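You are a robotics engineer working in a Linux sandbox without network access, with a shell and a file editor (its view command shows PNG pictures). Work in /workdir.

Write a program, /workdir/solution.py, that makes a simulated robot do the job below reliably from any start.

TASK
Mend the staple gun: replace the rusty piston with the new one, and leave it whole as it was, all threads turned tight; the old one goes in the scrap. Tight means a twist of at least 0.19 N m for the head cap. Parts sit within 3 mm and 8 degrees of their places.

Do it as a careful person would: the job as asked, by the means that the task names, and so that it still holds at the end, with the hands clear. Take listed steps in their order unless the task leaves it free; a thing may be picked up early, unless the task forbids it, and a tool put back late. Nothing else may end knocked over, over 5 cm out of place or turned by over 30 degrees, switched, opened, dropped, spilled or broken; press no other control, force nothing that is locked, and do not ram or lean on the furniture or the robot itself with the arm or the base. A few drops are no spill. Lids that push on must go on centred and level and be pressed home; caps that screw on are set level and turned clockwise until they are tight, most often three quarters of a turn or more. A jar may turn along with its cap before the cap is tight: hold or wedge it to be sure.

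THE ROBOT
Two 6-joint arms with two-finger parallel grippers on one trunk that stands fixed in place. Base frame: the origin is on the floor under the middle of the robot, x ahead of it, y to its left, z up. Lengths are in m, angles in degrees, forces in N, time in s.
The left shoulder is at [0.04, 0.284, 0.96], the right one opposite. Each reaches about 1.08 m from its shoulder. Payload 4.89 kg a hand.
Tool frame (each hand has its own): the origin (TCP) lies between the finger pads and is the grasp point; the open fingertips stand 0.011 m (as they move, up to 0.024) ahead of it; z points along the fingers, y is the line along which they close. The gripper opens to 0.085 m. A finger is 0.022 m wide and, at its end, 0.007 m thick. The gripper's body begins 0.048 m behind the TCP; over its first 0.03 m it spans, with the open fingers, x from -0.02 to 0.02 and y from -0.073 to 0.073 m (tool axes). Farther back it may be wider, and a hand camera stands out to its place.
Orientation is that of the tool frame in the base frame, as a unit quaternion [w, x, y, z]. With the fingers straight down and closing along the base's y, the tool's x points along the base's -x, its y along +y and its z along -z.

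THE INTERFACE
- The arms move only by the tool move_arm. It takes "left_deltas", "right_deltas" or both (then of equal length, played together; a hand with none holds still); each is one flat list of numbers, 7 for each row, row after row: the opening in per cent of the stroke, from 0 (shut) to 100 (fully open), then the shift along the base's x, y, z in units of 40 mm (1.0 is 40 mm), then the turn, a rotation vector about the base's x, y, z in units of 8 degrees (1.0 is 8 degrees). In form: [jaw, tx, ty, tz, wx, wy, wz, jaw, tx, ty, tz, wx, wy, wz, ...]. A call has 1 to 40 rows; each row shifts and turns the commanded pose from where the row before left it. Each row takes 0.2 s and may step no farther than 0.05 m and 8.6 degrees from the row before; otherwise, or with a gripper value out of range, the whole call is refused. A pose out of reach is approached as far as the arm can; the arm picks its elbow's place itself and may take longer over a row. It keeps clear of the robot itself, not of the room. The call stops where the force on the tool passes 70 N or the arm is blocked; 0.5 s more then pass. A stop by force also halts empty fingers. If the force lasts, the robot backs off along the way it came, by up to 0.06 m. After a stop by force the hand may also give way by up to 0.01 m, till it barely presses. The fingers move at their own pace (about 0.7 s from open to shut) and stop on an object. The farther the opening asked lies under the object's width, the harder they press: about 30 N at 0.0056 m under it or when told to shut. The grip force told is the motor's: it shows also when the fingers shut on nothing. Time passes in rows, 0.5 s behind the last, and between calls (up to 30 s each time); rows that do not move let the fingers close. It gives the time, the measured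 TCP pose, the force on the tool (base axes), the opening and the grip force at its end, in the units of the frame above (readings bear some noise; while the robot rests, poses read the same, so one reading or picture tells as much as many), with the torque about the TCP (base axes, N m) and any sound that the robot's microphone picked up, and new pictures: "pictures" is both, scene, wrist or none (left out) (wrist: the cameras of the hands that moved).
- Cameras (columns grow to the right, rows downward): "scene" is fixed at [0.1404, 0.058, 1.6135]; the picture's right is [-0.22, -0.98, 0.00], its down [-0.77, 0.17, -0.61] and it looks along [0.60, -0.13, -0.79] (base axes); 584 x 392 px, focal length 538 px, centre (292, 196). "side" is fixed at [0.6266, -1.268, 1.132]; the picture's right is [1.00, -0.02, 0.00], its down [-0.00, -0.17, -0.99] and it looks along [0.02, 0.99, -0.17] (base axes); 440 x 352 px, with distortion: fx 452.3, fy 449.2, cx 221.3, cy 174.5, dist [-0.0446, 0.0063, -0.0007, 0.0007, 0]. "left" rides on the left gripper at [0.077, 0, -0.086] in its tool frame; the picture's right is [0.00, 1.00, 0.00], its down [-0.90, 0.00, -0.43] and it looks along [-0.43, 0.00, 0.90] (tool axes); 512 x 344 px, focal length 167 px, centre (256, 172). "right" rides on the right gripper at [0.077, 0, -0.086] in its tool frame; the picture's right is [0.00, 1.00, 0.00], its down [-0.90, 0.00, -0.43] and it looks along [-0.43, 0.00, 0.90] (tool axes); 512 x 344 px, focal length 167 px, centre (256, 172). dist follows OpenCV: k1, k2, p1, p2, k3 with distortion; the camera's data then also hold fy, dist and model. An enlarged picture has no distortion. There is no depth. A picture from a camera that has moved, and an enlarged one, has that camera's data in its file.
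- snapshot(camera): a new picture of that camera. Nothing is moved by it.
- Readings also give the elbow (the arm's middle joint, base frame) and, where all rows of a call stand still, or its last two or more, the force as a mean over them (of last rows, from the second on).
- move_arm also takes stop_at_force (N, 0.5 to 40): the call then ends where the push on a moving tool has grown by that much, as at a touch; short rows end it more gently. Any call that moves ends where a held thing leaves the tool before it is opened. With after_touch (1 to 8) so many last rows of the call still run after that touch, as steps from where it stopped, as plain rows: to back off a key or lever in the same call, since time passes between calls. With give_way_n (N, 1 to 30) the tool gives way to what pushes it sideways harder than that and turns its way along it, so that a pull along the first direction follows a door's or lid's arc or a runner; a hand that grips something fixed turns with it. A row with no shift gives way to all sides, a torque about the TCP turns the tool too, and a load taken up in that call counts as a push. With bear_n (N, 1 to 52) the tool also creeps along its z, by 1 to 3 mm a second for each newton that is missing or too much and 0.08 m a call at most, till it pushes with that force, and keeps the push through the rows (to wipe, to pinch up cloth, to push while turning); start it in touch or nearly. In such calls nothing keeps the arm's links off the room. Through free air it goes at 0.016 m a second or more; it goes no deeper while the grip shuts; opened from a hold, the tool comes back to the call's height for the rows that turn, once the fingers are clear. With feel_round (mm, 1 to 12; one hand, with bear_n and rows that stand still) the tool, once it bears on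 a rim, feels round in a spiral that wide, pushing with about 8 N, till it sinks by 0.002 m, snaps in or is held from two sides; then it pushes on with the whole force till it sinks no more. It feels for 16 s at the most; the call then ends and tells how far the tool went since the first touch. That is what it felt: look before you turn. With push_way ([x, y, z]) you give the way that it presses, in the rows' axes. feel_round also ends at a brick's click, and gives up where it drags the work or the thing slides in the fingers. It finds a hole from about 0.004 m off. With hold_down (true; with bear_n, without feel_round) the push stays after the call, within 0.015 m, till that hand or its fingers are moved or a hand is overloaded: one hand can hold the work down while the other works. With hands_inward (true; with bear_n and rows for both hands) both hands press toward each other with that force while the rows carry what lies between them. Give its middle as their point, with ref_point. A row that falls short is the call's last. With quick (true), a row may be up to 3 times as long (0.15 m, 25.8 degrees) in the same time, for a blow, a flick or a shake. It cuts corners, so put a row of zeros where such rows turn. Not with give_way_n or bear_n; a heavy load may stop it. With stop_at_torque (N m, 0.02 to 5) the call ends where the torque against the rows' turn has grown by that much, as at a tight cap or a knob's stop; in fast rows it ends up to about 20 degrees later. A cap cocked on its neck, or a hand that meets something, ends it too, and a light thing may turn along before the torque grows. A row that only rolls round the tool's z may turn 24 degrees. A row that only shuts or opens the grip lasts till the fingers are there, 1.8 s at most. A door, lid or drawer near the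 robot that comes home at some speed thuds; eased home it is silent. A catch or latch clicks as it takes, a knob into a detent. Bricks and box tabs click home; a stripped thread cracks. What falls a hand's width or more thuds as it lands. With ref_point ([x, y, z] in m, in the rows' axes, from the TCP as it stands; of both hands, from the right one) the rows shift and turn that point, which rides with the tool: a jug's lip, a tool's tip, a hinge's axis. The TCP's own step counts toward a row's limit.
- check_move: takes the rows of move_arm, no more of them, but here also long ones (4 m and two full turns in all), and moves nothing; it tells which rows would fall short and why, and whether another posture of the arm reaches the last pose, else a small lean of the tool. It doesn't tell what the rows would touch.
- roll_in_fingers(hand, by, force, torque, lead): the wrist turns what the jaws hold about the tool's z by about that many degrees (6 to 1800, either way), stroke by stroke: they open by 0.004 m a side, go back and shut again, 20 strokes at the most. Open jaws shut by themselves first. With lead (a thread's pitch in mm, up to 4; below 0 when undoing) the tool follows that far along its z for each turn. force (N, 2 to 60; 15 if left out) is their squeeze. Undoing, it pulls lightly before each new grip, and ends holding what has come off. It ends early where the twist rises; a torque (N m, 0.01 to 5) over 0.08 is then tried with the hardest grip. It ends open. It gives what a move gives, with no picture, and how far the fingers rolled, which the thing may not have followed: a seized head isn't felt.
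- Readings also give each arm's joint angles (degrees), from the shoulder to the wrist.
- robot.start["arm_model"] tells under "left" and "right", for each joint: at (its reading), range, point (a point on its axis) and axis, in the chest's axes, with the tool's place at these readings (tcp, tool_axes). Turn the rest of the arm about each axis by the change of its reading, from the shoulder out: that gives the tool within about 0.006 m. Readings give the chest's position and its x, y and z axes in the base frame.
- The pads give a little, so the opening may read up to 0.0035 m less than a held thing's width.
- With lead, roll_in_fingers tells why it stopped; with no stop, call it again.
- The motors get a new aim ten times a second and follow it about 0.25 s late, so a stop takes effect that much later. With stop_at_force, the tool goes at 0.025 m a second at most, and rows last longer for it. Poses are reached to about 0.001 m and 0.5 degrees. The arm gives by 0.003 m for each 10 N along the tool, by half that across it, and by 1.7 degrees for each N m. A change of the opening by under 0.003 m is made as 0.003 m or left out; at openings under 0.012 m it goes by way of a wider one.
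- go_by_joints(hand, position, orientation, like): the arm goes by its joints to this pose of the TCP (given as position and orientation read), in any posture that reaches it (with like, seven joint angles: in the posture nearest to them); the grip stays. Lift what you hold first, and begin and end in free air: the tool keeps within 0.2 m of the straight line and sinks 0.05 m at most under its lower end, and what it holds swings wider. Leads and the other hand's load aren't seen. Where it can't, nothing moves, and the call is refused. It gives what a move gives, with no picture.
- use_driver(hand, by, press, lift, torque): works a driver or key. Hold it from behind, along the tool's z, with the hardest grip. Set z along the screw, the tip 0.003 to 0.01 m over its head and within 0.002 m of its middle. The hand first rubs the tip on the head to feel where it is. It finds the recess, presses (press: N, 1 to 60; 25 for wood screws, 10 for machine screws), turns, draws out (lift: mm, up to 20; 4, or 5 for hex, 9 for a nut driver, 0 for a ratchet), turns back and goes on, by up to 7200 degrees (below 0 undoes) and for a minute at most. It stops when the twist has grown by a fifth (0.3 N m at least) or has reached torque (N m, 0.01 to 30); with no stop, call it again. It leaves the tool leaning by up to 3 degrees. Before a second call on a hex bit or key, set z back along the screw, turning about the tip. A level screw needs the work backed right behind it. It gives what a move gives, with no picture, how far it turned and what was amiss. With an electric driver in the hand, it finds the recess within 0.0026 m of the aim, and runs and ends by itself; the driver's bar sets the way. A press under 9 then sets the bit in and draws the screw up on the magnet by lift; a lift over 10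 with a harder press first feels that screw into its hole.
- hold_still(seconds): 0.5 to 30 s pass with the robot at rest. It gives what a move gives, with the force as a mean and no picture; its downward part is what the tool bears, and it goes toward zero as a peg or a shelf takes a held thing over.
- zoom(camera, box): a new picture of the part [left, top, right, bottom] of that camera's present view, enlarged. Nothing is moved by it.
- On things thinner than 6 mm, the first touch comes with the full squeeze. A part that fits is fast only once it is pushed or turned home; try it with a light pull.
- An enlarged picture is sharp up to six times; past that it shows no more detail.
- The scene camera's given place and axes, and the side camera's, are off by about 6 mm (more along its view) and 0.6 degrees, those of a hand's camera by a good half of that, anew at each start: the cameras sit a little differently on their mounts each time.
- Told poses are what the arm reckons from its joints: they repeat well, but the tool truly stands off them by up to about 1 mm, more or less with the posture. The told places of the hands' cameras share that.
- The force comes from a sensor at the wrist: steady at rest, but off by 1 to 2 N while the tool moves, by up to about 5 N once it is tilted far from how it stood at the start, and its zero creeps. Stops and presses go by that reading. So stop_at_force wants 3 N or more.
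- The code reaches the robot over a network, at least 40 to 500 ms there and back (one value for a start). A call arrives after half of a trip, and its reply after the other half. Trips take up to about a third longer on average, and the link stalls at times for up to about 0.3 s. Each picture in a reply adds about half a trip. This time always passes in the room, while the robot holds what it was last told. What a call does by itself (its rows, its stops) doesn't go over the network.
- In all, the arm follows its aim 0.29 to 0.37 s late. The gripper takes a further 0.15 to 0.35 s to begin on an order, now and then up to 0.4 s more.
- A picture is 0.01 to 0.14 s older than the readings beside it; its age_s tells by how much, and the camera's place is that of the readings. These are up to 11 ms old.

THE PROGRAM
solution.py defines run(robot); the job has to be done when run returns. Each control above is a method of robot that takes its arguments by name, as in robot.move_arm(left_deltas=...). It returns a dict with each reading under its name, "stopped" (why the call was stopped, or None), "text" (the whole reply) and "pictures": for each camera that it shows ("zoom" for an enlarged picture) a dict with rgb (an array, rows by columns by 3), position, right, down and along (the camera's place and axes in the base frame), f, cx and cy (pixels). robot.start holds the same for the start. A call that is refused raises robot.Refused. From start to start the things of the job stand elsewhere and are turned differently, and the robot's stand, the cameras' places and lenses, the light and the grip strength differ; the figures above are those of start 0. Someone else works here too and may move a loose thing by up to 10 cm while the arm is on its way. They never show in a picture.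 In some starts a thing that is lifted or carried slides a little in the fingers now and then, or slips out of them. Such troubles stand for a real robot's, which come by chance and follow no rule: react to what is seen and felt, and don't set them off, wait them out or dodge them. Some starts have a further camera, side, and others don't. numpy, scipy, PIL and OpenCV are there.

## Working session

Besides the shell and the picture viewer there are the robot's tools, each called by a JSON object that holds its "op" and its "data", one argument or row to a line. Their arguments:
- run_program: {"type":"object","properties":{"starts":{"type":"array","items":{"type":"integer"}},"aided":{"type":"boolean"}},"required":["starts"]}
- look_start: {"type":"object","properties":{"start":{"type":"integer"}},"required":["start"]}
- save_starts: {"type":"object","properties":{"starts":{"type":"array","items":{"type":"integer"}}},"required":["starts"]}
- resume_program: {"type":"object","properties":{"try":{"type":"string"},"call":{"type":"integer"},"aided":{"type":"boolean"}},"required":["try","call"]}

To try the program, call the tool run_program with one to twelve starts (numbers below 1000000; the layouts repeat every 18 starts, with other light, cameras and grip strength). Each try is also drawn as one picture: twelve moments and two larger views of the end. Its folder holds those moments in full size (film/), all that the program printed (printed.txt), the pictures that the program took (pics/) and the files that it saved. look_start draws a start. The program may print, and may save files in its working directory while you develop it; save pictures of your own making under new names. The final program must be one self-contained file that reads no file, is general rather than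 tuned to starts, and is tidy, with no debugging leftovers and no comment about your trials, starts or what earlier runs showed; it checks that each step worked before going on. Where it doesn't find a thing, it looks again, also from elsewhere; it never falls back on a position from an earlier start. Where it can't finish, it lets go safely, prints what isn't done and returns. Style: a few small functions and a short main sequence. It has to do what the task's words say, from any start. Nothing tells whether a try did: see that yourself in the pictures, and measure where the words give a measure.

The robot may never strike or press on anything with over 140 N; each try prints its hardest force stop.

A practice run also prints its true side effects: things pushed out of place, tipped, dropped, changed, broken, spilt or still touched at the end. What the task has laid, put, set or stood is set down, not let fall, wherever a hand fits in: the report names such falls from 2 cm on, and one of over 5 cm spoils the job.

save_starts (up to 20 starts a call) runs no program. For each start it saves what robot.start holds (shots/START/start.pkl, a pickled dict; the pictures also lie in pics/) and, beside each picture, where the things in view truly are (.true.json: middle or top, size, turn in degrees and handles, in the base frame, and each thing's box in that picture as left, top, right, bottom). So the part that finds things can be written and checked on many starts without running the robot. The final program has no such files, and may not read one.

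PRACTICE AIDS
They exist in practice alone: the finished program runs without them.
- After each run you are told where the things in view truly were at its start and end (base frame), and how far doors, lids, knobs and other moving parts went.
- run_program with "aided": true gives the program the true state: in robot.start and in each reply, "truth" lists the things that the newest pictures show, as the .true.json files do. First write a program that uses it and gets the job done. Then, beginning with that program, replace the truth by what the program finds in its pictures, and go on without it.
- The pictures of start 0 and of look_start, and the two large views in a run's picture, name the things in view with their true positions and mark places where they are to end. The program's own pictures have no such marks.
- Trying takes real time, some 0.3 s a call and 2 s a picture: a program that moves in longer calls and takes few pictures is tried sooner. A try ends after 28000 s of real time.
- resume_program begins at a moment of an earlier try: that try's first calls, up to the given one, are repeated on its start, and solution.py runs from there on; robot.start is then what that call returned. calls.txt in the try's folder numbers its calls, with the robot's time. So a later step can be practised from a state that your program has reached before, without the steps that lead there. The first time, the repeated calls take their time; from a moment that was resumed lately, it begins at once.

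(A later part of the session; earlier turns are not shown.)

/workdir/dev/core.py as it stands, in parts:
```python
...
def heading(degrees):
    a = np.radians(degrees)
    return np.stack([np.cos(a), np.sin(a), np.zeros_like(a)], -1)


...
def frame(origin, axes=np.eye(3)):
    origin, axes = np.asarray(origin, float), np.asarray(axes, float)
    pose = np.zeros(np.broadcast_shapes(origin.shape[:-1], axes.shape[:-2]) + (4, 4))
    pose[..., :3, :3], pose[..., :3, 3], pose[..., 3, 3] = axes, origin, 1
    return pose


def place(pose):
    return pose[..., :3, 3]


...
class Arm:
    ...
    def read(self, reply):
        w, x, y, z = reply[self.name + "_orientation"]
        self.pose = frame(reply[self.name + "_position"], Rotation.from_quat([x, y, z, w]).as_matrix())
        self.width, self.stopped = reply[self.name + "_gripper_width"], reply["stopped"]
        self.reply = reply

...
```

{"op": "run_program", "data": {
  "starts": [0,1,2,4,5,6,7,8,9,13,15,17],
  "aided": true
}}

```text
start 0: the program ran to its end; ended at 24 s after 21 calls; force stops 0; side effects: none; picture: runs/011_start0/film.png
truly, at the start (base frame, m): new piston middle [0.561, -0.024, 0.75], turned 20.0 degrees; head cap middle [0.649, -0.001, 0.907], turned -45.0 degrees; scrap top [0.807, -0.267, 0.744], turned -44.0 degrees; piston holder middle [0.491, 0.096, 0.779], turned -39.0 degrees
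truly, at the end (base frame, m): new piston middle [0.561, -0.024, 0.75], turned 20.0 degrees; head cap middle [0.649, -0.001, 0.907], turned -45.0 degrees; scrap top [0.807, -0.267, 0.744], turned -44.0 degrees; piston holder middle [0.491, 0.096, 0.779], turned -39.0 degrees; leaflet middle [0.829, 0.131, 0.873], turned -62.0 degrees; scrap tray middle [0.807, -0.267, 0.755], turned -44.0 degrees
None 0.008744619637260559 [-46.2, -22.1, 0.0, 99.2, 77.1, 90.0, -0.1]
None [-0.0008  0.0004  0.0002]
None [ 0.     -0.0002  0.    ]
None [0.0001 0.0002 0.0001]
None -0.09867587798672939 [24.7, 33.0, 0.0, 72.1, 105.0, 90.0, -0.1]
None -120.02983598985922 [24.7, 33.0, 0.0, 72.1, 105.1, 89.9, -120.1]
None 120.34344083459064 [24.8, 33.0, 0.0, 72.0, 105.0, 90.2, 120.4]
None -0.07334922868448075 [28.6, 31.6, 0.0, 67.0, 98.8, 89.9, -0.1]
None -0.30563191930940664 [20.6, 31.6, 0.0, 66.9, 98.7, 89.7, -0.4]
None [ 0.0002 -0.0012 -0.0002]
None [ 0.     -0.0012  0.0003]

start 1: the program ran to its end; ended at 37 s after 21 calls; force stops 0; side effects: none; picture: runs/011_start1/film.png
truly, at the start (base frame, m): new piston middle [0.433, -0.258, 0.75], turned -35.0 degrees; head cap middle [0.508, -0.36, 0.907], turned -90.0 degrees; scrap top [0.537, -0.747, 0.744], turned -62.0 degrees; piston holder middle [0.626, -0.207, 0.779], turned -76.0 degrees
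truly, at the end (base frame, m): new piston middle [0.433, -0.258, 0.75], turned -35.0 degrees; head cap middle [0.508, -0.36, 0.907], turned -90.0 degrees; scrap top [0.537, -0.747, 0.744], turned -62.0 degrees; piston holder middle [0.626, -0.207, 0.779], turned -76.0 degrees; leaflet middle [0.797, -0.402, 0.873], turned -87.0 degrees
None 0.1133408563121979 [-46.3, -22.0, 0.0, 98.9, 76.7, 89.7, -0.2]
None [ 0.0003 -0.0001 -0.0002]
None [ 0.0001 -0.0001 -0.0001]
None [-0.0005 -0.0002 -0.0001]
None 0.014255241787637278 [-9.7, -2.8, 0.0, 118.6, 115.6, 89.9, 0.0]
None -120.25448541160047 [-9.7, -2.8, 0.0, 118.6, 115.6, 89.9, -120.2]
None 120.03691418049314 [-9.6, -2.8, 0.0, 118.6, 115.7, 90.1, 120.1]
None 0.15091210157892623 [-3.3, -5.4, 0.0, 113.2, 108.0, 89.9, 0.1]
None -0.24547134116529343 [-16.0, -5.2, 0.0, 113.0, 107.6, 89.8, -0.2]
None [ 0.0002 -0.0001 -0.0014]
None [ 0.0006 -0.0005 -0.001 ]

start 2: the program ran to its end; ended at 37 s after 21 calls; force stops 0; side effects: none; picture: runs/011_start2/film.png
truly, at the start (base frame, m): new piston middle [0.67, 0.285, 0.75], turned 113.0 degrees; head cap middle [0.72, 0.14, 0.907], turned -45.0 degrees; scrap top [0.989, -0.082, 0.744], turned -45.0 degrees; piston holder middle [0.532, 0.201, 0.779], turned -83.0 degrees
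truly, at the end (base frame, m): new piston middle [0.67, 0.285, 0.75], turned 113.0 degrees; head cap middle [0.72, 0.14, 0.907], turned -45.0 degrees; scrap top [0.989, -0.082, 0.744], turned -45.0 degrees; piston holder middle [0.532, 0.201, 0.779], turned -83.0 degrees; leaflet middle [1.051, 0.213, 0.873], turned -35.0 degrees
None -0.3852831238174769 [-46.3, -22.1, 0.0, 99.0, 76.8, 89.8, -0.4]
None [-0.0004  0.0007 -0.0003]
None [ 0.0002  0.0004 -0.0008]
None [-0.0001  0.0004 -0.0005]
None 0.09986876479606134 [12.2, 32.4, 0.0, 73.1, 105.3, 90.0, -0.2]
None -119.87793728700413 [12.2, 32.3, 0.0, 73.4, 105.7, 90.0, 120.0]
None 119.8790638067834 [12.2, 32.3, 0.0, 73.3, 105.6, 90.0, -119.9]
None 0.23621122965487457 [8.2, 31.1, 0.0, 67.9, 98.8, 89.8, -0.1]
None -0.24793870145930763 [16.2, 31.0, 0.0, 68.0, 99.1, 90.1, 0.2]
None [-0.0004  0.0002 -0.0016]
None [-0.0008 -0.0008 -0.0003]

start 4: the program ran to its end; ended at 28 s after 21 calls; force stops 0; side effects: none; picture: runs/011_start4/film.png
truly, at the start (base frame, m): new piston middle [0.672, -0.125, 0.753], turned -99.0 degrees; head cap middle [0.649, -0.001, 0.907], turned -45.0 degrees; scrap top [0.815, -0.23, 0.744], turned -57.0 degrees; piston holder middle [0.602, 0.187, 0.779], turned -77.0 degrees
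truly, at the end (base frame, m): new piston middle [0.672, -0.125, 0.753], turned -99.0 degrees; head cap middle [0.649, -0.001, 0.907], turned -45.0 degrees; scrap top [0.815, -0.23, 0.744], turned -57.0 degrees; scrap tray middle [0.815, -0.23, 0.755], turned -57.0 degrees; leaflet middle [0.944, 0.032, 0.873], turned -65.0 degrees; piston holder middle [0.602, 0.187, 0.779], turned -77.0 degrees
None 0.25090557519079587 [-46.4, -21.9, 0.0, 98.9, 76.7, 89.8, -0.3]
None [-0.      0.0003 -0.0002]
None [-0.0001  0.0001 -0.0002]
None [-0.0003  0.0004  0.0002]
None -0.09982070464110504 [24.7, 32.9, 0.0, 72.3, 105.4, 89.9, -0.1]
None -120.19239519933944 [24.7, 33.0, 0.0, 72.3, 105.3, 90.1, -120.2]
None 120.33390867300942 [24.8, 32.9, 0.0, 72.3, 105.4, 90.2, 120.3]
None 0.013198120619556533 [28.6, 31.8, 0.0, 66.7, 98.5, 89.9, 0.0]
None -0.3636252607117951 [20.6, 31.7, 0.0, 66.8, 98.5, 89.8, -0.4]
None [-0.0009 -0.006  -0.0003]
None [-0.0007 -0.0068 -0.0002]

start 5: the program ran to its end; ended at 27 s after 21 calls; force stops 0; side effects: none; picture: runs/011_start5/film.png
truly, at the start (base frame, m): new piston middle [0.454, 0.097, 0.75], turned 42.0 degrees; head cap middle [0.649, -0.001, 0.907], turned -45.0 degrees; scrap top [0.867, -0.255, 0.744], turned -43.0 degrees; piston holder middle [0.484, 0.128, 0.779], turned -15.0 degrees
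truly, at the end (base frame, m): new piston middle [0.454, 0.097, 0.75], turned 42.0 degrees; head cap middle [0.649, -0.001, 0.907], turned -45.0 degrees; scrap top [0.867, -0.255, 0.744], turned -43.0 degrees; piston holder middle [0.484, 0.128, 0.779], turned -15.0 degrees; leaflet middle [0.834, 0.058, 0.873], turned -40.0 degrees
None 0.3787483452087901 [-46.4, -22.3, 0.0, 99.3, 77.2, 89.9, -0.4]
None [-0.0005  0.0001  0.    ]
None [-0.0005  0.0003 -0.0005]
None [-0.0007  0.0003  0.    ]
None 0.07824894032906368 [24.6, 32.9, 0.0, 72.3, 105.3, 89.7, 0.0]
None -120.15564656962135 [24.7, 33.0, 0.0, 72.2, 105.2, 90.0, -120.1]
None 120.04053003308458 [24.8, 32.9, 0.0, 72.3, 105.3, 90.3, 120.1]
None -0.13169484866775724 [28.6, 31.6, 0.0, 67.0, 98.7, 89.8, -0.1]
None -0.11373947195425216 [20.7, 31.6, 0.0, 66.9, 98.6, 90.1, -0.1]
None [-0.0008 -0.0013 -0.0007]
None [ 0.     -0.0014 -0.0009]

start 6: the program ran to its end; ended at 30 s after 21 calls; force stops 0; side effects: none; picture: runs/011_start6/film.png
truly, at the start (base frame, m): new piston middle [0.666, 0.235, 0.75], turned 122.0 degrees; head cap middle [0.649, 0.14, 0.907], turned -45.0 degrees; scrap top [0.86, -0.124, 0.744], turned -21.0 degrees; scrap tray middle [0.86, -0.124, 0.755], turned -21.0 degrees
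truly, at the end (base frame, m): new piston middle [0.666, 0.235, 0.75], turned 122.0 degrees; head cap middle [0.649, 0.14, 0.907], turned -45.0 degrees; scrap top [0.86, -0.124, 0.744], turned -21.0 degrees; leaflet middle [0.891, 0.343, 0.873], turned -29.0 degrees; piston holder middle [0.473, 0.163, 0.779], turned -46.0 degrees; scrap tray middle [0.86, -0.124, 0.755], turned -21.0 degrees
None -0.06601522836046339 [-46.3, -22.2, 0.0, 99.2, 77.0, 89.9, -0.1]
None [-0.0003 -0.0001 -0.0009]
None [ 0.0003  0.0002 -0.0003]
None [ 0.0001  0.0008 -0.0004]
None -0.2745614478022202 [13.6, 23.6, 0.0, 86.6, 110.3, 90.1, 0.3]
None -120.05244918104613 [13.6, 23.7, 0.0, 86.5, 110.1, 90.0, 120.0]
None 120.39005815625634 [13.5, 23.7, 0.0, 86.5, 110.0, 89.8, -120.3]
None -0.033125677324298775 [9.2, 21.8, 0.0, 81.7, 103.6, 90.0, 0.0]
None -0.04034716570407111 [18.1, 21.9, 0.0, 81.5, 103.6, 90.3, 0.0]
None [-0.0011  0.0003 -0.0014]
None [ 0.0002  0.0003 -0.0007]

start 7: the program ran to its end; ended at 28 s after 21 calls; force stops 0; side effects: none; picture: runs/011_start7/film.png
truly, at the start (base frame, m): new piston middle [0.508, 0.193, 0.75], turned -20.0 degrees; head cap middle [0.408, 0.19, 0.907], turned -90.0 degrees; scrap top [0.419, -0.198, 0.744], turned -65.0 degrees; scrap tray middle [0.419, -0.198, 0.755], turned -65.0 degrees; leaflet middle [0.734, 0.148, 0.873], turned -99.0 degrees
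truly, at the end (base frame, m): new piston middle [0.508, 0.193, 0.75], turned -20.0 degrees; head cap middle [0.408, 0.19, 0.907], turned -90.0 degrees; scrap top [0.419, -0.198, 0.744], turned -65.0 degrees; leaflet middle [0.734, 0.148, 0.873], turned -99.0 degrees; piston holder middle [0.302, 0.246, 0.779], turned -89.0 degrees; brown swatch middle [0.373, -0.58, 0.756], turned -90.0 degrees
None -0.36784789866747314 [-46.5, -22.1, 0.0, 99.0, 76.6, 89.8, -0.3]
None [-0.0003 -0.0007  0.0004]
None [-0.0003 -0.0002  0.0001]
None [-0.0005 -0.0003  0.0004]
None -0.1712218803496485 [14.8, -8.1, 0.0, 123.3, 115.1, 89.9, 0.3]
None -120.22760942307717 [14.9, -8.2, 0.0, 123.3, 115.2, 90.1, 120.2]
None 119.86498500902343 [14.8, -7.9, 0.0, 123.0, 114.8, 90.0, -119.8]
None 0.03591185851416924 [7.9, -10.6, 0.0, 117.5, 106.9, 89.7, -0.1]
None -0.31835198801130277 [21.8, -10.6, 0.0, 117.5, 106.9, 90.0, 0.3]
None [-0.0013 -0.0002 -0.0001]
None [-0.0009 -0.0007 -0.0001]

start 8: the program ran to its end; ended at 29 s after 21 calls; force stops 0; side effects: none; picture: runs/011_start8/film.png
truly, at the start (base frame, m): new piston middle [0.719, -0.133, 0.75], turned 165.0 degrees; head cap middle [0.72, -0.001, 0.907], turned -45.0 degrees; scrap top [0.89, -0.257, 0.744], turned -68.0 degrees; piston holder middle [0.53, 0.075, 0.779], turned -73.0 degrees
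truly, at the end (base frame, m): new piston middle [0.719, -0.133, 0.75], turned 165.0 degrees; head cap middle [0.72, -0.001, 0.907], turned -45.0 degrees; scrap top [0.89, -0.257, 0.744], turned -68.0 degrees; scrap tray middle [0.89, -0.257, 0.755], turned -68.0 degrees; leaflet middle [0.941, 0.112, 0.873], turned -59.0 degrees; piston holder middle [0.53, 0.075, 0.779], turned -73.0 degrees
None 0.26342707636201634 [-46.1, -22.0, 0.0, 99.0, 76.8, 90.0, -0.2]
None [-0.0001 -0.     -0.0005]
None [ 0.0002  0.0003 -0.0001]
None [-0.0002 -0.0003 -0.0005]
None -0.031177447660896918 [22.6, 41.8, 0.0, 57.4, 99.0, 90.1, 0.0]
None -119.98742927247326 [22.5, 41.6, 0.0, 57.8, 99.5, 90.1, -119.9]
None 119.93961832566313 [22.6, 41.7, 0.0, 57.7, 99.3, 90.2, 119.9]
None -0.10976181834619211 [26.1, 41.0, 0.0, 51.7, 92.8, 89.9, -0.1]
None -0.11807347055307457 [18.8, 40.9, 0.0, 51.8, 92.8, 89.8, -0.1]
None [-0.0003 -0.0016 -0.0014]
None [-0.0007 -0.0012 -0.0006]

start 9: the program ran to its end; ended at 30 s after 21 calls; force stops 0; side effects: none; picture: runs/011_start9/film.png
truly, at the start (base frame, m): new piston middle [0.384, -0.182, 0.75], turned 146.0 degrees; head cap middle [0.458, -0.41, 0.907], turned -90.0 degrees; scrap top [0.48, -0.796, 0.744], turned -62.0 degrees; piston holder middle [0.481, -0.308, 0.779], turned -98.0 degrees; leaflet middle [0.639, -0.42, 0.873], turned -88.0 degrees
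truly, at the end (base frame, m): new piston middle [0.384, -0.182, 0.75], turned 146.0 degrees; head cap middle [0.458, -0.41, 0.907], turned -90.0 degrees; scrap top [0.48, -0.796, 0.744], turned -62.0 degrees; piston holder middle [0.481, -0.308, 0.779], turned -98.0 degrees; leaflet middle [0.639, -0.42, 0.873], turned -88.0 degrees
None 0.14197889125536228 [-46.2, -22.1, 0.0, 99.1, 77.0, 89.9, -0.2]
None [-0.0008 -0.0005  0.0003]
None [-0.0012 -0.0001 -0.0003]
None [-0.0005 -0.0003  0.0004]
None -0.04074793944293428 [-18.3, -11.1, 0.0, 125.6, 114.3, 89.9, -0.1]
None -119.96816727741833 [-18.2, -11.1, 0.0, 125.7, 114.4, 90.1, -119.9]
None 120.19296223843403 [-18.3, -11.1, 0.0, 125.7, 114.4, 90.0, 120.2]
None 0.04454880488091835 [-11.0, -13.6, 0.0, 119.8, 106.4, 90.1, 0.1]
None -0.5631951231894756 [-25.7, -13.6, 0.0, 119.9, 106.2, 89.6, -0.4]
None [-0.0014  0.0001 -0.0005]
None [-0.0016 -0.0002 -0.0007]

start 13: the program ran to its end; ended at 37 s after 21 calls; force stops 0; side effects: none; picture: runs/011_start13/film.png
truly, at the start (base frame, m): new piston middle [0.687, 0.124, 0.753], turned 90.0 degrees; head cap middle [0.649, 0.069, 0.907], turned -45.0 degrees; scrap top [0.839, -0.17, 0.744], turned -49.0 degrees; piston holder middle [0.566, 0.25, 0.779], turned -39.0 degrees; scrap tray middle [0.839, -0.17, 0.755], turned -49.0 degrees
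truly, at the end (base frame, m): new piston middle [0.687, 0.124, 0.753], turned 90.0 degrees; head cap middle [0.649, 0.069, 0.907], turned -45.0 degrees; scrap top [0.839, -0.17, 0.744], turned -49.0 degrees; leaflet middle [0.909, 0.255, 0.873], turned -44.0 degrees; piston holder middle [0.566, 0.25, 0.779], turned -39.0 degrees; scrap tray middle [0.839, -0.17, 0.755], turned -49.0 degrees
None -0.32721587296206456 [-46.5, -22.1, 0.0, 99.0, 76.7, 89.7, -0.3]
None [-0.0002  0.0003  0.0007]
None [-0.0005 -0.      0.0005]
None [-0.0004  0.      0.0003]
None -0.1888611171717863 [19.6, 27.9, 0.0, 80.2, 108.2, 90.2, 0.2]
None -120.34377044525816 [19.6, 28.0, 0.0, 79.9, 107.9, 90.3, 120.2]
None 120.21446210781525 [19.4, 27.9, 0.0, 80.2, 108.0, 89.7, -120.3]
None 0.098129304364169 [15.3, 26.3, 0.0, 75.1, 101.7, 89.8, -0.1]
None -0.015046337068747731 [23.7, 26.2, 0.0, 75.2, 101.8, 90.0, 0.1]
None [-0.0008  0.0006 -0.0002]
None [-0.0002  0.0004 -0.0005]

start 15: the program ran to its end; ended at 24 s after 21 calls; force stops 0; side effects: none; picture: runs/011_start15/film.png
truly, at the start (base frame, m): new piston middle [0.5, 0.078, 0.75], turned 69.0 degrees; head cap middle [0.649, -0.001, 0.907], turned -45.0 degrees; scrap top [0.91, -0.157, 0.744], turned -54.0 degrees; piston holder middle [0.504, 0.12, 0.779], turned -7.0 degrees
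truly, at the end (base frame, m): new piston middle [0.5, 0.078, 0.75], turned 69.0 degrees; head cap middle [0.649, -0.001, 0.907], turned -45.0 degrees; scrap top [0.91, -0.157, 0.744], turned -54.0 degrees; piston holder middle [0.504, 0.12, 0.779], turned -7.0 degrees; leaflet middle [0.935, 0.089, 0.873], turned -45.0 degrees
None 0.29114003848854014 [-46.3, -21.9, 0.0, 98.9, 76.7, 89.9, -0.2]
None [-0.0003  0.0004  0.0001]
None [0.0002 0.0001 0.0001]
None [-0.0006  0.0001  0.0001]
None -0.28806671807737944 [24.7, 33.1, 0.0, 71.8, 104.7, 89.8, -0.2]
None -119.91256144964031 [24.8, 33.1, 0.0, 71.8, 104.8, 90.2, -119.9]
None 120.11497599282715 [24.7, 33.1, 0.0, 71.9, 104.9, 90.0, 120.1]
None -0.30156867908649854 [28.7, 31.8, 0.0, 66.6, 98.3, 90.0, -0.3]
None -0.22631081631456593 [20.6, 31.7, 0.0, 66.8, 98.4, 89.8, -0.3]
None [-0.0008 -0.0013  0.0003]
None [-0.001  -0.001  -0.0005]

start 17: the program ran to its end; ended at 34 s after 21 calls; force stops 0; side effects: none; picture: runs/011_start17/film.png
truly, at the start (base frame, m): new piston middle [0.332, -0.291, 0.75], turned -62.0 degrees; head cap middle [0.408, -0.41, 0.907], turned -90.0 degrees; scrap top [0.397, -0.71, 0.744], turned -94.0 degrees; leaflet middle [0.723, -0.596, 0.873], turned -72.0 degrees; scrap tray middle [0.397, -0.71, 0.755], turned -94.0 degrees
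truly, at the end (base frame, m): new piston middle [0.332, -0.291, 0.75], turned -62.0 degrees; head cap middle [0.408, -0.41, 0.907], turned -90.0 degrees; scrap top [0.397, -0.71, 0.744], turned -94.0 degrees; piston holder middle [0.514, -0.289, 0.779], turned -78.0 degrees
None 0.020576218145723437 [-46.2, -21.9, 0.0, 99.0, 77.0, 90.0, 0.0]
None [-0.0004  0.0004  0.0003]
None [-0.0005 -0.0002  0.0005]
None [-0.0006  0.0004 -0.0001]
None -0.4353847601493524 [-21.1, -19.8, 0.0, 131.6, 112.0, 89.9, -0.3]
None -119.97849378552326 [-21.1, -19.7, 0.0, 131.5, 111.9, 89.9, -120.0]
None 119.81274671032104 [-21.0, -19.6, 0.0, 131.5, 111.8, 90.1, 119.9]
None -0.4091254717390587 [-12.9, -21.7, 0.0, 125.2, 103.6, 89.8, -0.4]
None -0.4482012329653823 [-29.3, -21.8, 0.0, 125.2, 103.6, 89.9, -0.4]
None [-0.0008  0.     -0.0006]
None [-0.0005 -0.0009 -0.0007]
```

```bash
cd /workdir; ls runs; ls runs/011*; cat runs/011*/printed.txt
```

```text
002_start0
003_start0
004_start0
005_start0
006_start0
007_start0
008_start0
009_start0
010_start0
011_start0
011_start1
011_start13
011_start15
011_start17
011_start2
011_start4
011_start5
011_start6
011_start7
011_start8
011_start9
runs/011_start0:
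calls.txt
data.pkl
film
film.png
pics
printed.txt
solution.py

runs/011_start1:
calls.txt
data.pkl
film
film.png
pics
printed.txt
solution.py

runs/011_start13:
calls.txt
data.pkl
film
film.png
pics
printed.txt
solution.py

runs/011_start15:
calls.txt
data.pkl
film
film.png
pics
printed.txt
solution.py

runs/011_start17:
calls.txt
data.pkl
film
film.png
pics
printed.txt
solution.py

runs/011_start2:
calls.txt
data.pkl
film
film.png
pics
printed.txt
solution.py

runs/011_start4:
calls.txt
data.pkl
film
film.png
pics
printed.txt
solution.py

runs/011_start5:
calls.txt
data.pkl
film
film.png
pics
printed.txt
solution.py

runs/011_start6:
calls.txt
data.pkl
film
film.png
pics
printed.txt
solution.py

runs/011_start7:
calls.txt
data.pkl
film
film.png
pics
printed.txt
solution.py

runs/011_start8:
calls.txt
data.pkl
film
film.png
pics
printed.txt
solution.py

runs/011_start9:
calls.txt
data.pkl
film
film.png
pics
printed.txt
solution.py
None 0.008744619637260559 [-46.2, -22.1, 0.0, 99.2, 77.1, 90.0, -0.1]
None [-0.0008  0.0004  0.0002]
None [ 0.     -0.0002  0.    ]
None [0.0001 0.0002 0.0001]
None -0.09867587798672939 [24.7, 33.0, 0.0, 72.1, 105.0, 90.0, -0.1]
None -120.02983598985922 [24.7, 33.0, 0.0, 72.1, 105.1, 89.9, -120.1]
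None 120.34344083459064 [24.8, 33.0, 0.0, 72.0, 105.0, 90.2, 120.4]
None -0.07334922868448075 [28.6, 31.6, 0.0, 67.0, 98.8, 89.9, -0.1]
None -0.30563191930940664 [20.6, 31.6, 0.0, 66.9, 98.7, 89.7, -0.4]
None [ 0.0002 -0.0012 -0.0002]
None [ 0.     -0.0012  0.0003]
None 0.1133408563121979 [-46.3, -22.0, 0.0, 98.9, 76.7, 89.7, -0.2]
None [ 0.0003 -0.0001 -0.0002]
None [ 0.0001 -0.0001 -0.0001]
None [-0.0005 -0.0002 -0.0001]
None 0.014255241787637278 [-9.7, -2.8, 0.0, 118.6, 115.6, 89.9, 0.0]
None -120.25448541160047 [-9.7, -2.8, 0.0, 118.6, 115.6, 89.9, -120.2]
None 120.03691418049314 [-9.6, -2.8, 0.0, 118.6, 115.7, 90.1, 120.1]
None 0.15091210157892623 [-3.3, -5.4, 0.0, 113.2, 108.0, 89.9, 0.1]
None -0.24547134116529343 [-16.0, -5.2, 0.0, 113.0, 107.6, 89.8, -0.2]
None [ 0.0002 -0.0001 -0.0014]
None [ 0.0006 -0.0005 -0.001 ]
None -0.32721587296206456 [-46.5, -22.1, 0.0, 99.0, 76.7, 89.7, -0.3]
None [-0.0002  0.0003  0.0007]
None [-0.0005 -0.      0.0005]
None [-0.0004  0.      0.0003]
None -0.1888611171717863 [19.6, 27.9, 0.0, 80.2, 108.2, 90.2, 0.2]
None -120.34377044525816 [19.6, 28.0, 0.0, 79.9, 107.9, 90.3, 120.2]
None 120.21446210781525 [19.4, 27.9, 0.0, 80.2, 108.0, 89.7, -120.3]
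None 0.098129304364169 [15.3, 26.3, 0.0, 75.1, 101.7, 89.8, -0.1]
None -0.015046337068747731 [23.7, 26.2, 0.0, 75.2, 101.8, 90.0, 0.1]
None [-0.0008  0.0006 -0.0002]
None [-0.0002  0.0004 -0.0005]
None 0.29114003848854014 [-46.3, -21.9, 0.0, 98.9, 76.7, 89.9, -0.2]
None [-0.0003  0.0004  0.0001]
None [0.0002 0.0001 0.0001]
None [-0.0006  0.0001  0.0001]
None -0.28806671807737944 [24.7, 33.1, 0.0, 71.8, 104.7, 89.8, -0.2]
None -119.91256144964031 [24.8, 33.1, 0.0, 71.8, 104.8, 90.2, -119.9]
None 120.11497599282715 [24.7, 33.1, 0.0, 71.9, 104.9, 90.0, 120.1]
None -0.30156867908649854 [28.7, 31.8, 0.0, 66.6, 98.3, 90.0, -0.3]
None -0.22631081631456593 [20.6, 31.7, 0.0, 66.8, 98.4, 89.8, -0.3]
None [-0.0008 -0.0013  0.0003]
None [-0.001  -0.001  -0.0005]
None 0.020576218145723437 [-46.2, -21.9, 0.0, 99.0, 77.0, 90.0, 0.0]
None [-0.0004  0.0004  0.0003]
None [-0.0005 -0.0002  0.0005]
None [-0.0006  0.0004 -0.0001]
None -0.4353847601493524 [-21.1, -19.8, 0.0, 131.6, 112.0, 89.9, -0.3]
None -119.97849378552326 [-21.1, -19.7, 0.0, 131.5, 111.9, 89.9, -120.0]
None 119.81274671032104 [-21.0, -19.6, 0.0, 131.5, 111.8, 90.1, 119.9]
None -0.4091254717390587 [-12.9, -21.7, 0.0, 125.2, 103.6, 89.8, -0.4]
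None -0.4482012329653823 [-29.3, -21.8, 0.0, 125.2, 103.6, 89.9, -0.4]
None [-0.0008  0.     -0.0006]
None [-0.0005 -0.0009 -0.0007]
None -0.3852831238174769 [-46.3, -22.1, 0.0, 99.0, 76.8, 89.8, -0.4]
None [-0.0004  0.0007 -0.0003]
None [ 0.0002  0.0004 -0.0008]
None [-0.0001  0.0004 -0.0005]
None 0.09986876479606134 [12.2, 32.4, 0.0, 73.1, 105.3, 90.0, -0.2]
None -119.87793728700413 [12.2, 32.3, 0.0, 73.4, 105.7, 90.0, 120.0]
None 119.8790638067834 [12.2, 32.3, 0.0, 73.3, 105.6, 90.0, -119.9]
None 0.23621122965487457 [8.2, 31.1, 0.0, 67.9, 98.8, 89.8, -0.1]
None -0.24793870145930763 [16.2, 31.0, 0.0, 68.0, 99.1, 90.1, 0.2]
None [-0.0004  0.0002 -0.0016]
None [-0.0008 -0.0008 -0.0003]
None 0.25090557519079587 [-46.4, -21.9, 0.0, 98.9, 76.7, 89.8, -0.3]
None [-0.      0.0003 -0.0002]
None [-0.0001  0.0001 -0.0002]
None [-0.0003  0.0004  0.0002]
None -0.09982070464110504 [24.7, 32.9, 0.0, 72.3, 105.4, 89.9, -0.1]
None -120.19239519933944 [24.7, 33.0, 0.0, 72.3, 105.3, 90.1, -120.2]
None 120.33390867300942 [24.8, 32.9, 0.0, 72.3, 105.4, 90.2, 120.3]
None 0.013198120619556533 [28.6, 31.8, 0.0, 66.7, 98.5, 89.9, 0.0]
None -0.3636252607117951 [20.6, 31.7, 0.0, 66.8, 98.5, 89.8, -0.4]
None [-0.0009 -0.006  -0.0003]
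None [-0.0007 -0.0068 -0.0002]
None 0.3787483452087901 [-46.4, -22.3, 0.0, 99.3, 77.2, 89.9, -0.4]
None [-0.0005  0.0001  0.    ]
None [-0.0005  0.0003 -0.0005]
None [-0.0007  0.0003  0.    ]
None 0.07824894032906368 [24.6, 32.9, 0.0, 72.3, 105.3, 89.7, 0.0]
None -120.15564656962135 [24.7, 33.0, 0.0, 72.2, 105.2, 90.0, -120.1]
None 120.04053003308458 [24.8, 32.9, 0.0, 72.3, 105.3, 90.3, 120.1]
None -0.13169484866775724 [28.6, 31.6, 0.0, 67.0, 98.7, 89.8, -0.1]
None -0.11373947195425216 [20.7, 31.6, 0.0, 66.9, 98.6, 90.1, -0.1]
None [-0.0008 -0.0013 -0.0007]
None [ 0.     -0.0014 -0.0009]
None -0.06601522836046339 [-46.3, -22.2, 0.0, 99.2, 77.0, 89.9, -0.1]
None [-0.0003 -0.0001 -0.0009]
None [ 0.0003  0.0002 -0.0003]
None [ 0.0001  0.0008 -0.0004]
None -0.2745614478022202 [13.6, 23.6, 0.0, 86.6, 110.3, 90.1, 0.3]
None -120.05244918104613 [13.6, 23.7, 0.0, 86.5, 110.1, 90.0, 120.0]
None 120.39005815625634 [13.5, 23.7, 0.0, 86.5, 110.0, 89.8, -120.3]
None -0.033125677324298775 [9.2, 21.8, 0.0, 81.7, 103.6, 90.0, 0.0]
None -0.04034716570407111 [18.1, 21.9, 0.0, 81.5, 103.6, 90.3, 0.0]
None [-0.0011  0.0003 -0.0014]
None [ 0.0002  0.0003 -0.0007]
None -0.36784789866747314 [-46.5, -22.1, 0.0, 99.0, 76.6, 89.8, -0.3]
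None [-0.0003 -0.0007  0.0004]
None [-0.0003 -0.0002  0.0001]
None [-0.0005 -0.0003  0.0004]
None -0.1712218803496485 [14.8, -8.1, 0.0, 123.3, 115.1, 89.9, 0.3]
None -120.22760942307717 [14.9, -8.2, 0.0, 123.3, 115.2, 90.1, 120.2]
None 119.86498500902343 [14.8, -7.9, 0.0, 123.0, 114.8, 90.0, -119.8]
None 0.03591185851416924 [7.9, -10.6, 0.0, 117.5, 106.9, 89.7, -0.1]
None -0.31835198801130277 [21.8, -10.6, 0.0, 117.5, 106.9, 90.0, 0.3]
None [-0.0013 -0.0002 -0.0001]
None [-0.0009 -0.0007 -0.0001]
None 0.26342707636201634 [-46.1, -22.0, 0.0, 99.0, 76.8, 90.0, -0.2]
None [-0.0001 -0.     -0.0005]
None [ 0.0002  0.0003 -0.0001]
None [-0.0002 -0.0003 -0.0005]
None -0.031177447660896918 [22.6, 41.8, 0.0, 57.4, 99.0, 90.1, 0.0]
None -119.98742927247326 [22.5, 41.6, 0.0, 57.8, 99.5, 90.1, -119.9]
None 119.93961832566313 [22.6, 41.7, 0.0, 57.7, 99.3, 90.2, 119.9]
None -0.10976181834619211 [26.1, 41.0, 0.0, 51.7, 92.8, 89.9, -0.1]
None -0.11807347055307457 [18.8, 40.9, 0.0, 51.8, 92.8, 89.8, -0.1]
None [-0.0003 -0.0016 -0.0014]
None [-0.0007 -0.0012 -0.0006]
None 0.14197889125536228 [-46.2, -22.1, 0.0, 99.1, 77.0, 89.9, -0.2]
None [-0.0008 -0.0005  0.0003]
None [-0.0012 -0.0001 -0.0003]
None [-0.0005 -0.0003  0.0004]
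None -0.04074793944293428 [-18.3, -11.1, 0.0, 125.6, 114.3, 89.9, -0.1]
None -119.96816727741833 [-18.2, -11.1, 0.0, 125.7, 114.4, 90.1, -119.9]
None 120.19296223843403 [-18.3, -11.1, 0.0, 125.7, 114.4, 90.0, 120.2]
None 0.04454880488091835 [-11.0, -13.6, 0.0, 119.8, 106.4, 90.1, 0.1]
None -0.5631951231894756 [-25.7, -13.6, 0.0, 119.9, 106.2, 89.6, -0.4]
None [-0.0014  0.0001 -0.0005]
None [-0.0016 -0.0002 -0.0007]
```

```bash
cd /workdir; cat > dev/data.py <<'E'
import pickle,glob,numpy as np,cv2
def load(pat='runs/011_start*'):
    out={}
    for d in sorted(glob.glob('/workdir/'+pat),key=lambda s:int(s.split('start')[-1])):
        try: out[int(d.split('start')[-1])]=pickle.load(open(d+'/data.pkl','rb'))
        except FileNotFoundError: pass
    return out
def sheet(ims,cols,out='/tmp/m.png',scale=1.0,labels=None):
    ims=[np.ascontiguousarray(np.clip(i,0,255).astype('u1')) for i in ims]
    ims=[cv2.cvtColor(i,cv2.COLOR_GRAY2RGB) if i.ndim==2 else i for i in ims]
    if scale!=1: ims=[cv2.resize(i,None,fx=scale,fy=scale,interpolation=cv2.INTER_AREA if scale<1 else cv2.INTER_CUBIC) for i in ims]
    h=max(i.shape[0] for i in ims);w=max(i.shape[1] for i in ims);rows=(len(ims)+cols-1)//cols
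    M=np.zeros((h*rows,w*cols,3),'u1')
    for k,i in enumerate(ims):
        if labels: cv2.putText(i,str(labels[k]),(3,14),0,0.5,(0,255,0),1)
        M[(k//cols)*h:(k//cols)*h+i.shape[0],(k%cols)*w:(k%cols)*w+i.shape[1]]=i
    cv2.imwrite(out,M[...,::-1])
E
cat > /tmp/t.py <<'E'
import sys;sys.path.insert(0,'/workdir/dev')
from data import *
A=load()
ims=[];lab=[]
for s,(D,T) in A.items():
    for tag in ('cap','piston holder','new piston'):
        ims.append([d for d in D if d[0]==tag][0][2]['rgb']);lab.append(s)
sheet(ims,6,scale=0.55,labels=lab)
E
python3 /tmp/t.py
```

```text
(no output)
```

View /tmp/m.png

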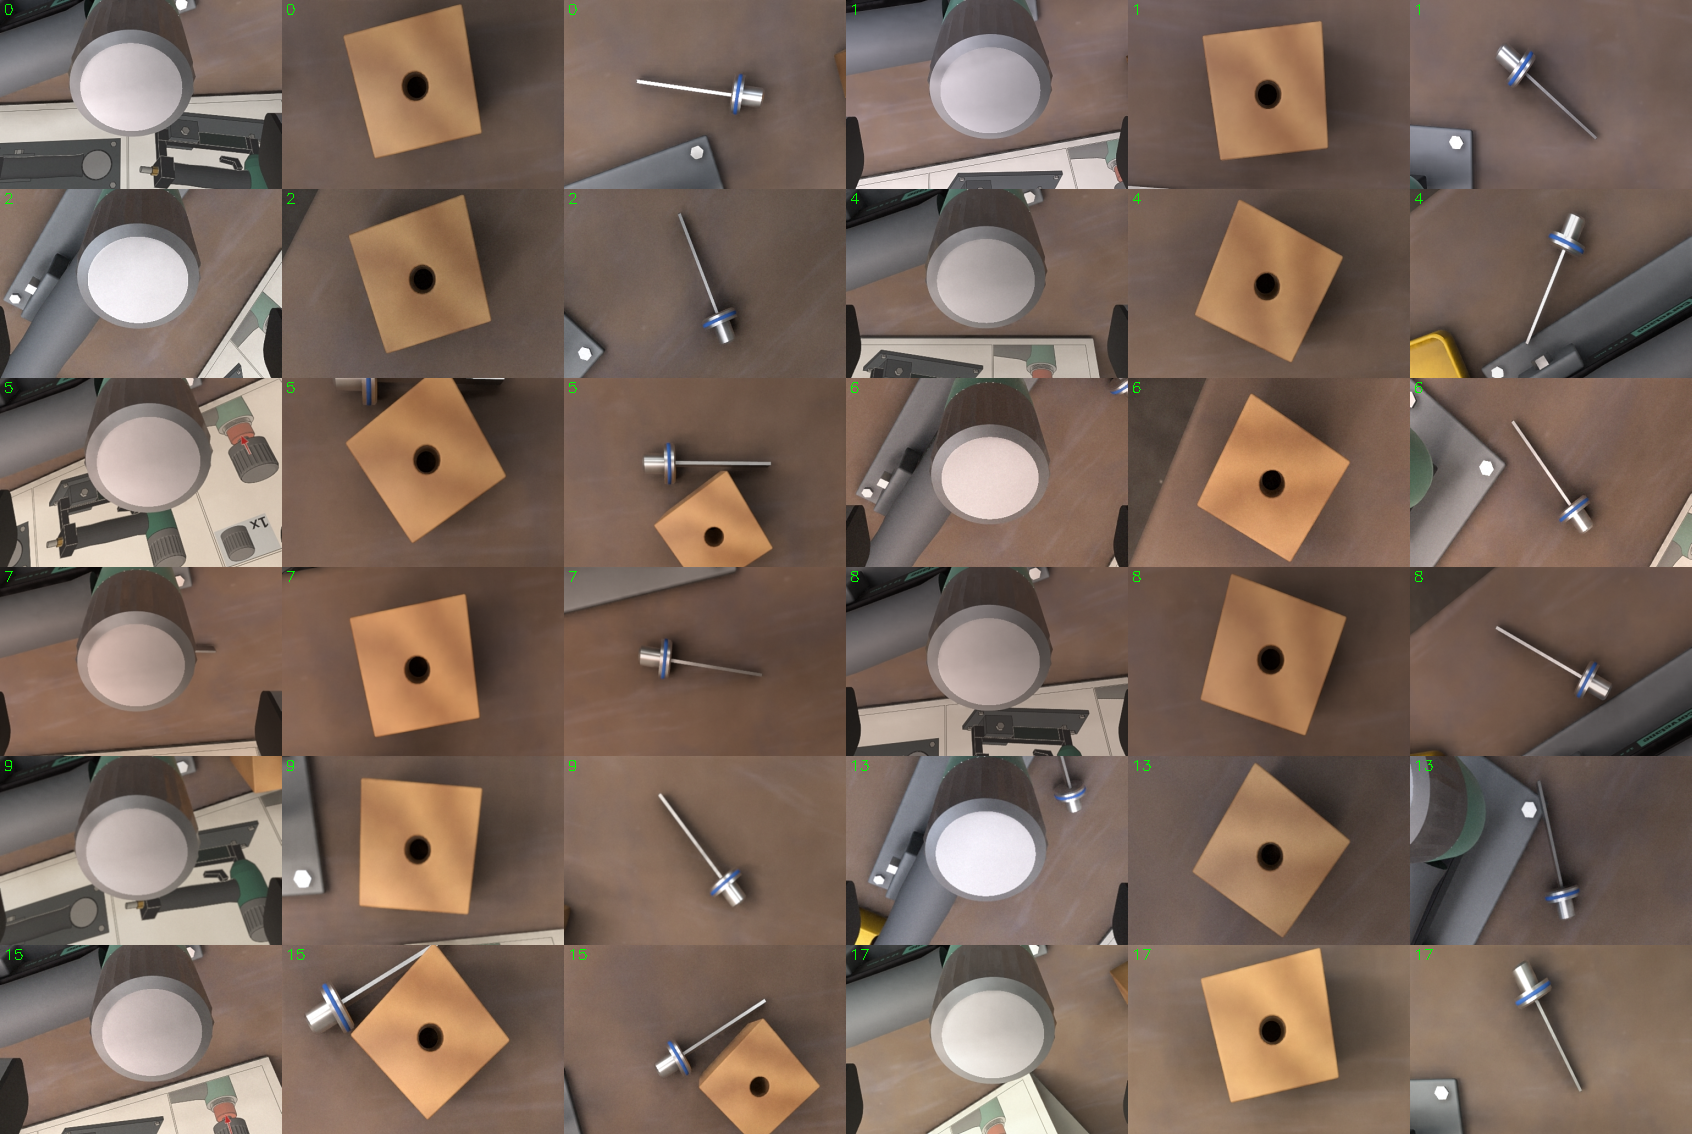

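```bash
cd /workdir; cat > dev/vis0.py <<'E'
class View:
    """One picture with its camera; the tool's pose and a mount correction belong to a hand camera."""
    def __init__(self, picture, tool=np.eye(4)):
        self.rgb = picture["rgb"].astype(np.float32)
        self.focal, self.centre = picture["f"], np.array([picture["cx"], picture["cy"]])
        self.told = frame(picture["position"], np.stack([picture[k] for k in ("right", "down", "along")], 1))
        self.tool = tool
        self.correct(np.zeros(6))

    def correct(self, mount):
        self.camera = self.told @ frame(mount[:3], Rotation.from_rotvec(mount[3:]).as_matrix())
        return self

    def project(self, points):
        local = (points - place(self.camera)) @ self.camera[:3, :3]
        return self.centre - 0.5 + self.focal * local[..., :2] / np.maximum(local[..., 2:], 1e-4)

    def cast(self, pixels, height):
        rays = np.concatenate([(pixels + 0.5 - self.centre) / self.focal, np.ones_like(pixels[..., :1])], -1) @ self.camera[:3, :3].T
        return place(self.camera) + rays * (height - self.camera[2, 3]) / rays[..., 2:]

    def sample(self, image, points):
        pixels = self.project(points).astype(np.float32)
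        flat = pixels.reshape(-1, 2)
        flat = np.pad(flat, ((0, -len(flat) % 1024), (0, 0))).reshape(-1, 1024, 2)
        values = cv2.remap(image, flat, None, cv2.INTER_LINEAR, borderValue=(np.nan,) * 4)
        return values.reshape(-1, *image.shape[2:])[:pixels.size // 2].reshape(pixels.shape[:-1] + image.shape[2:])


def grid(centre, half, step):
    ticks = np.arange(-round(half / step), round(half / step) + 1) * step
    x, y = np.meshgrid(ticks, ticks, indexing="ij")
    return centre + np.stack([x, y, 0 * x], -1)


def rim(view, image, centre, radius, reach):
    """Pixels on the rim of a level disc that is higher in `image` than its surroundings."""
    spokes = heading(np.arange(0, 360, 5.0))
    for step, half, gap in ((0.0006, reach, 0.0009), (0.0002, 0.001, 0.0004)):
        middles = grid(centre, half, step).reshape(-1, 1, 3)
        drop = view.sample(image, middles + (radius - gap) * spokes) - view.sample(image, middles + (radius + gap) * spokes)
        centre = middles[np.tanh(np.nan_to_num(drop) / 0.08).mean(1).argmax(), 0]
    radii = radius + np.linspace(-0.0012, 0.0012, 49)
    profiles = view.sample(image, centre + radii[:, None] * spokes[:, None])
    drop = np.nan_to_num(-ndimage.gaussian_filter1d(profiles, 3, axis=1, order=1, mode="nearest"))
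    best = drop.argmax(1)
    good = (best > 1) & (best < 47) & (drop.max(1) > 0.002)
    return view.project(centre + radii[best, None] * spokes)[good]
E
cat > /tmp/t.py <<'E'
import sys;sys.path.insert(0,'/workdir/dev')
from data import *
exec(open('/workdir/dev/core.py').read());exec(open('/workdir/dev/vis0.py').read())
np.set_printoptions(suppress=True,precision=2,linewidth=200)
A=load()
for s,(D,T) in A.items():
    cap=np.array(T['head cap']['centre'])+[0,0,0.0248]
    V=[View(d[2],d[3]) for d in D if d[0]=='cap']
    R=0.021
    def solve(x0,free):
        def res(x):
            r=[np.linalg.norm(v.correct(x[:6]).cast(e,cap[2])[:,:2]-cap[:2]-x[6:8],axis=1)-R-x[8] for v,e in zip(V,E)]
            return np.r_[np.concatenate(r)/0.0001,x[:3]/0.004,x[3:6]/0.007,x[8]/free]
        return optimize.least_squares(res,x0,loss='soft_l1',x_scale=0.001)
    x=np.zeros(9)
    for it in range(2):
        E=[rim(v.correct(x[:6]),np.log(v.rgb.mean(2)+5),cap,R+x[8],0.01 if it==0 else 0.002) for v in V]
        o=solve(x,0.002);x=o.x
    print(s,[len(e) for e in E],x[:3]*1000,np.degrees(x[3:6]),x[6:]*1000,np.median(abs(o.fun)).round(2),[round(np.median(np.linalg.norm(v.cast(e,cap[2])[:,:2]-cap[:2]-x[6:8],axis=1))*1000,2) for v,e in zip(V,E)])
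E
python3 /tmp/t.py
```

```text
0 [72, 46, 67, 72, 63] [4.44 1.59 2.69] [ 0.01 -0.29  0.1 ] [-0.02 -0.31 -0.99] 0.61 [np.float64(19.98), np.float64(20.1), np.float64(20.0), np.float64(20.02), np.float64(19.99)]
1 [63, 34, 57, 62, 41] [-1.27 -5.64 -3.92] [-1.68  0.18  2.26] [-0.43 -1.61  1.21] 3.88 [np.float64(22.33), np.float64(21.83), np.float64(22.39), np.float64(22.18), np.float64(22.26)]
2 [67, 54, 56, 56, 67] [-2.74  3.52  4.55] [ 0.91  1.09 -0.21] [ 1.54 -0.82 -0.36] 3.84 [np.float64(20.59), np.float64(20.63), np.float64(20.5), np.float64(20.57), np.float64(20.88)]
4 [61, 36, 56, 67, 58] [ 2.08 -1.51 -8.28] [-0.32 -0.56  0.42] [ 2.41 -0.89  1.24] 3.22 [np.float64(22.24), np.float64(21.87), np.float64(22.35), np.float64(22.25), np.float64(22.32)]
5 [72, 45, 71, 72, 59] [-2.54  3.05  4.75] [ 0.05 -0.24  0.45] [-0.23 -0.79 -1.  ] 0.62 [np.float64(20.0), np.float64(20.06), np.float64(19.98), np.float64(20.0), np.float64(19.97)]
6 [63, 60, 58, 68, 68] [ 6.66  6.97 -0.26] [ 3.29 -2.93  1.2 ] [-0.04 -2.08 -0.14] 7.05 [np.float64(21.22), np.float64(20.44), np.float64(20.86), np.float64(21.14), np.float64(20.52)]
7 [60, 45, 59, 63, 56] [ 4.38  0.22 -5.43] [ 1.29 -0.72  0.43] [-0.51 -1.34  0.74] 5.41 [np.float64(21.87), np.float64(23.25), np.float64(21.26), np.float64(21.71), np.float64(21.67)]
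8 [72, 44, 65, 72, 59] [-0.15 -2.02  2.33] [-0.2  -0.35 -0.26] [-0.36 -0.74 -0.94] 0.61 [np.float64(20.06), np.float64(20.18), np.float64(20.03), np.float64(20.07), np.float64(20.05)]
9 [72, 41, 67, 72, 62] [ 2.08 -0.68  2.34] [ 0.24 -0.11  0.26] [-0.16  0.01 -0.96] 0.54 [np.float64(20.03), np.float64(20.11), np.float64(20.02), np.float64(20.08), np.float64(20.01)]
13 [68, 70, 60, 63, 72] [-0.89 -0.65 -0.11] [ 0.05 -0.26 -0.49] [ 1.54 -2.09 -0.75] 1.28 [np.float64(20.2), np.float64(20.75), np.float64(20.62), np.float64(20.25), np.float64(20.14)]
15 [67, 62, 66, 70, 54] [-0.26  2.44  0.61] [ 0.29 -1.84  2.27] [ 1.38 -1.89  0.41] 6.81 [np.float64(21.46), np.float64(21.61), np.float64(21.35), np.float64(21.52), np.float64(21.3)]
17 [72, 44, 71, 72, 62] [-2.31 -0.22  3.88] [-0.36  0.05 -0.06] [-0.57  0.38 -1.02] 0.69 [np.float64(19.96), np.float64(19.94), np.float64(19.97), np.float64(20.02), np.float64(19.97)]
```

```bash
cd /workdir; sed -i 's/R=0.021/R=0.020/; s/o=solve(x,0.002)/o=solve(x,0.00001)/; s/,\[round(np.median(np.linalg.norm(v.cast.*$/)/' /tmp/t.py; cat >> /tmp/t.py <<'E'
    if s in (0,1,4,6,7,13):
        for v,e in list(zip(V,E))[:4]:
            im=v.rgb.copy()
            for p in e: cv2.circle(im,tuple(int(round(c)) for c in p),2,(255,0,0),-1)
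            ims.append(im)
sheet(ims,6,scale=0.5)
E
sed -i 's/^A=load()/A=load();ims=[]/' /tmp/t.py; python3 /tmp/t.py
```

```text
0 [72, 46, 67, 72, 63] [4.43 1.63 2.71] [ 0.02 -0.29  0.1 ] [-0.03 -0.31  0.  ] 0.58
1 [72, 45, 72, 72, 54] [-2.73 -0.56 -1.29] [-0.13  0.58  0.06] [-0.29  0.16  0.14] 0.59
2 [72, 62, 62, 72, 72] [0.77 1.53 0.32] [-0.25 -0.16 -0.46] [ 1.43 -1.52  0.07] 1.59
4 [72, 44, 72, 72, 58] [ 0.87  0.07 -3.82] [-0.05 -0.01  0.04] [ 0.96 -0.16  0.11] 0.76
5 [72, 45, 71, 72, 58] [-2.55  3.04  4.74] [ 0.05 -0.23  0.45] [-0.24 -0.78 -0.  ] 0.61
6 [72, 46, 65, 72, 72] [-1.19 -4.75 -5.62] [-0.33 -0.04  0.04] [ 0.04 -0.06  0.04] 0.79
7 [72, 40, 72, 72, 55] [ 1.66 -3.9  -4.16] [-0.38  0.15  0.07] [0.35 0.28 0.04] 0.54
8 [72, 45, 66, 72, 59] [-0.15 -1.94  2.4 ] [-0.17 -0.34 -0.27] [-0.37 -0.74  0.05] 0.62
9 [72, 41, 66, 72, 62] [ 2.06 -0.66  2.37] [ 0.24 -0.11  0.26] [-0.16  0.01  0.03] 0.57
13 [72, 65, 58, 72, 72] [-1.03 -0.26  0.16] [ 0.13 -0.27 -0.46] [ 1.61 -2.31  0.13] 0.97
15 [72, 45, 72, 72, 60] [-4.56  2.44 -0.1 ] [ 0.38 -0.07  0.34] [-0.17 -0.23  0.03] 0.66
17 [72, 44, 71, 72, 62] [-2.38 -0.25  3.83] [-0.37  0.07 -0.07] [-0.57  0.38 -0.01] 0.76
```

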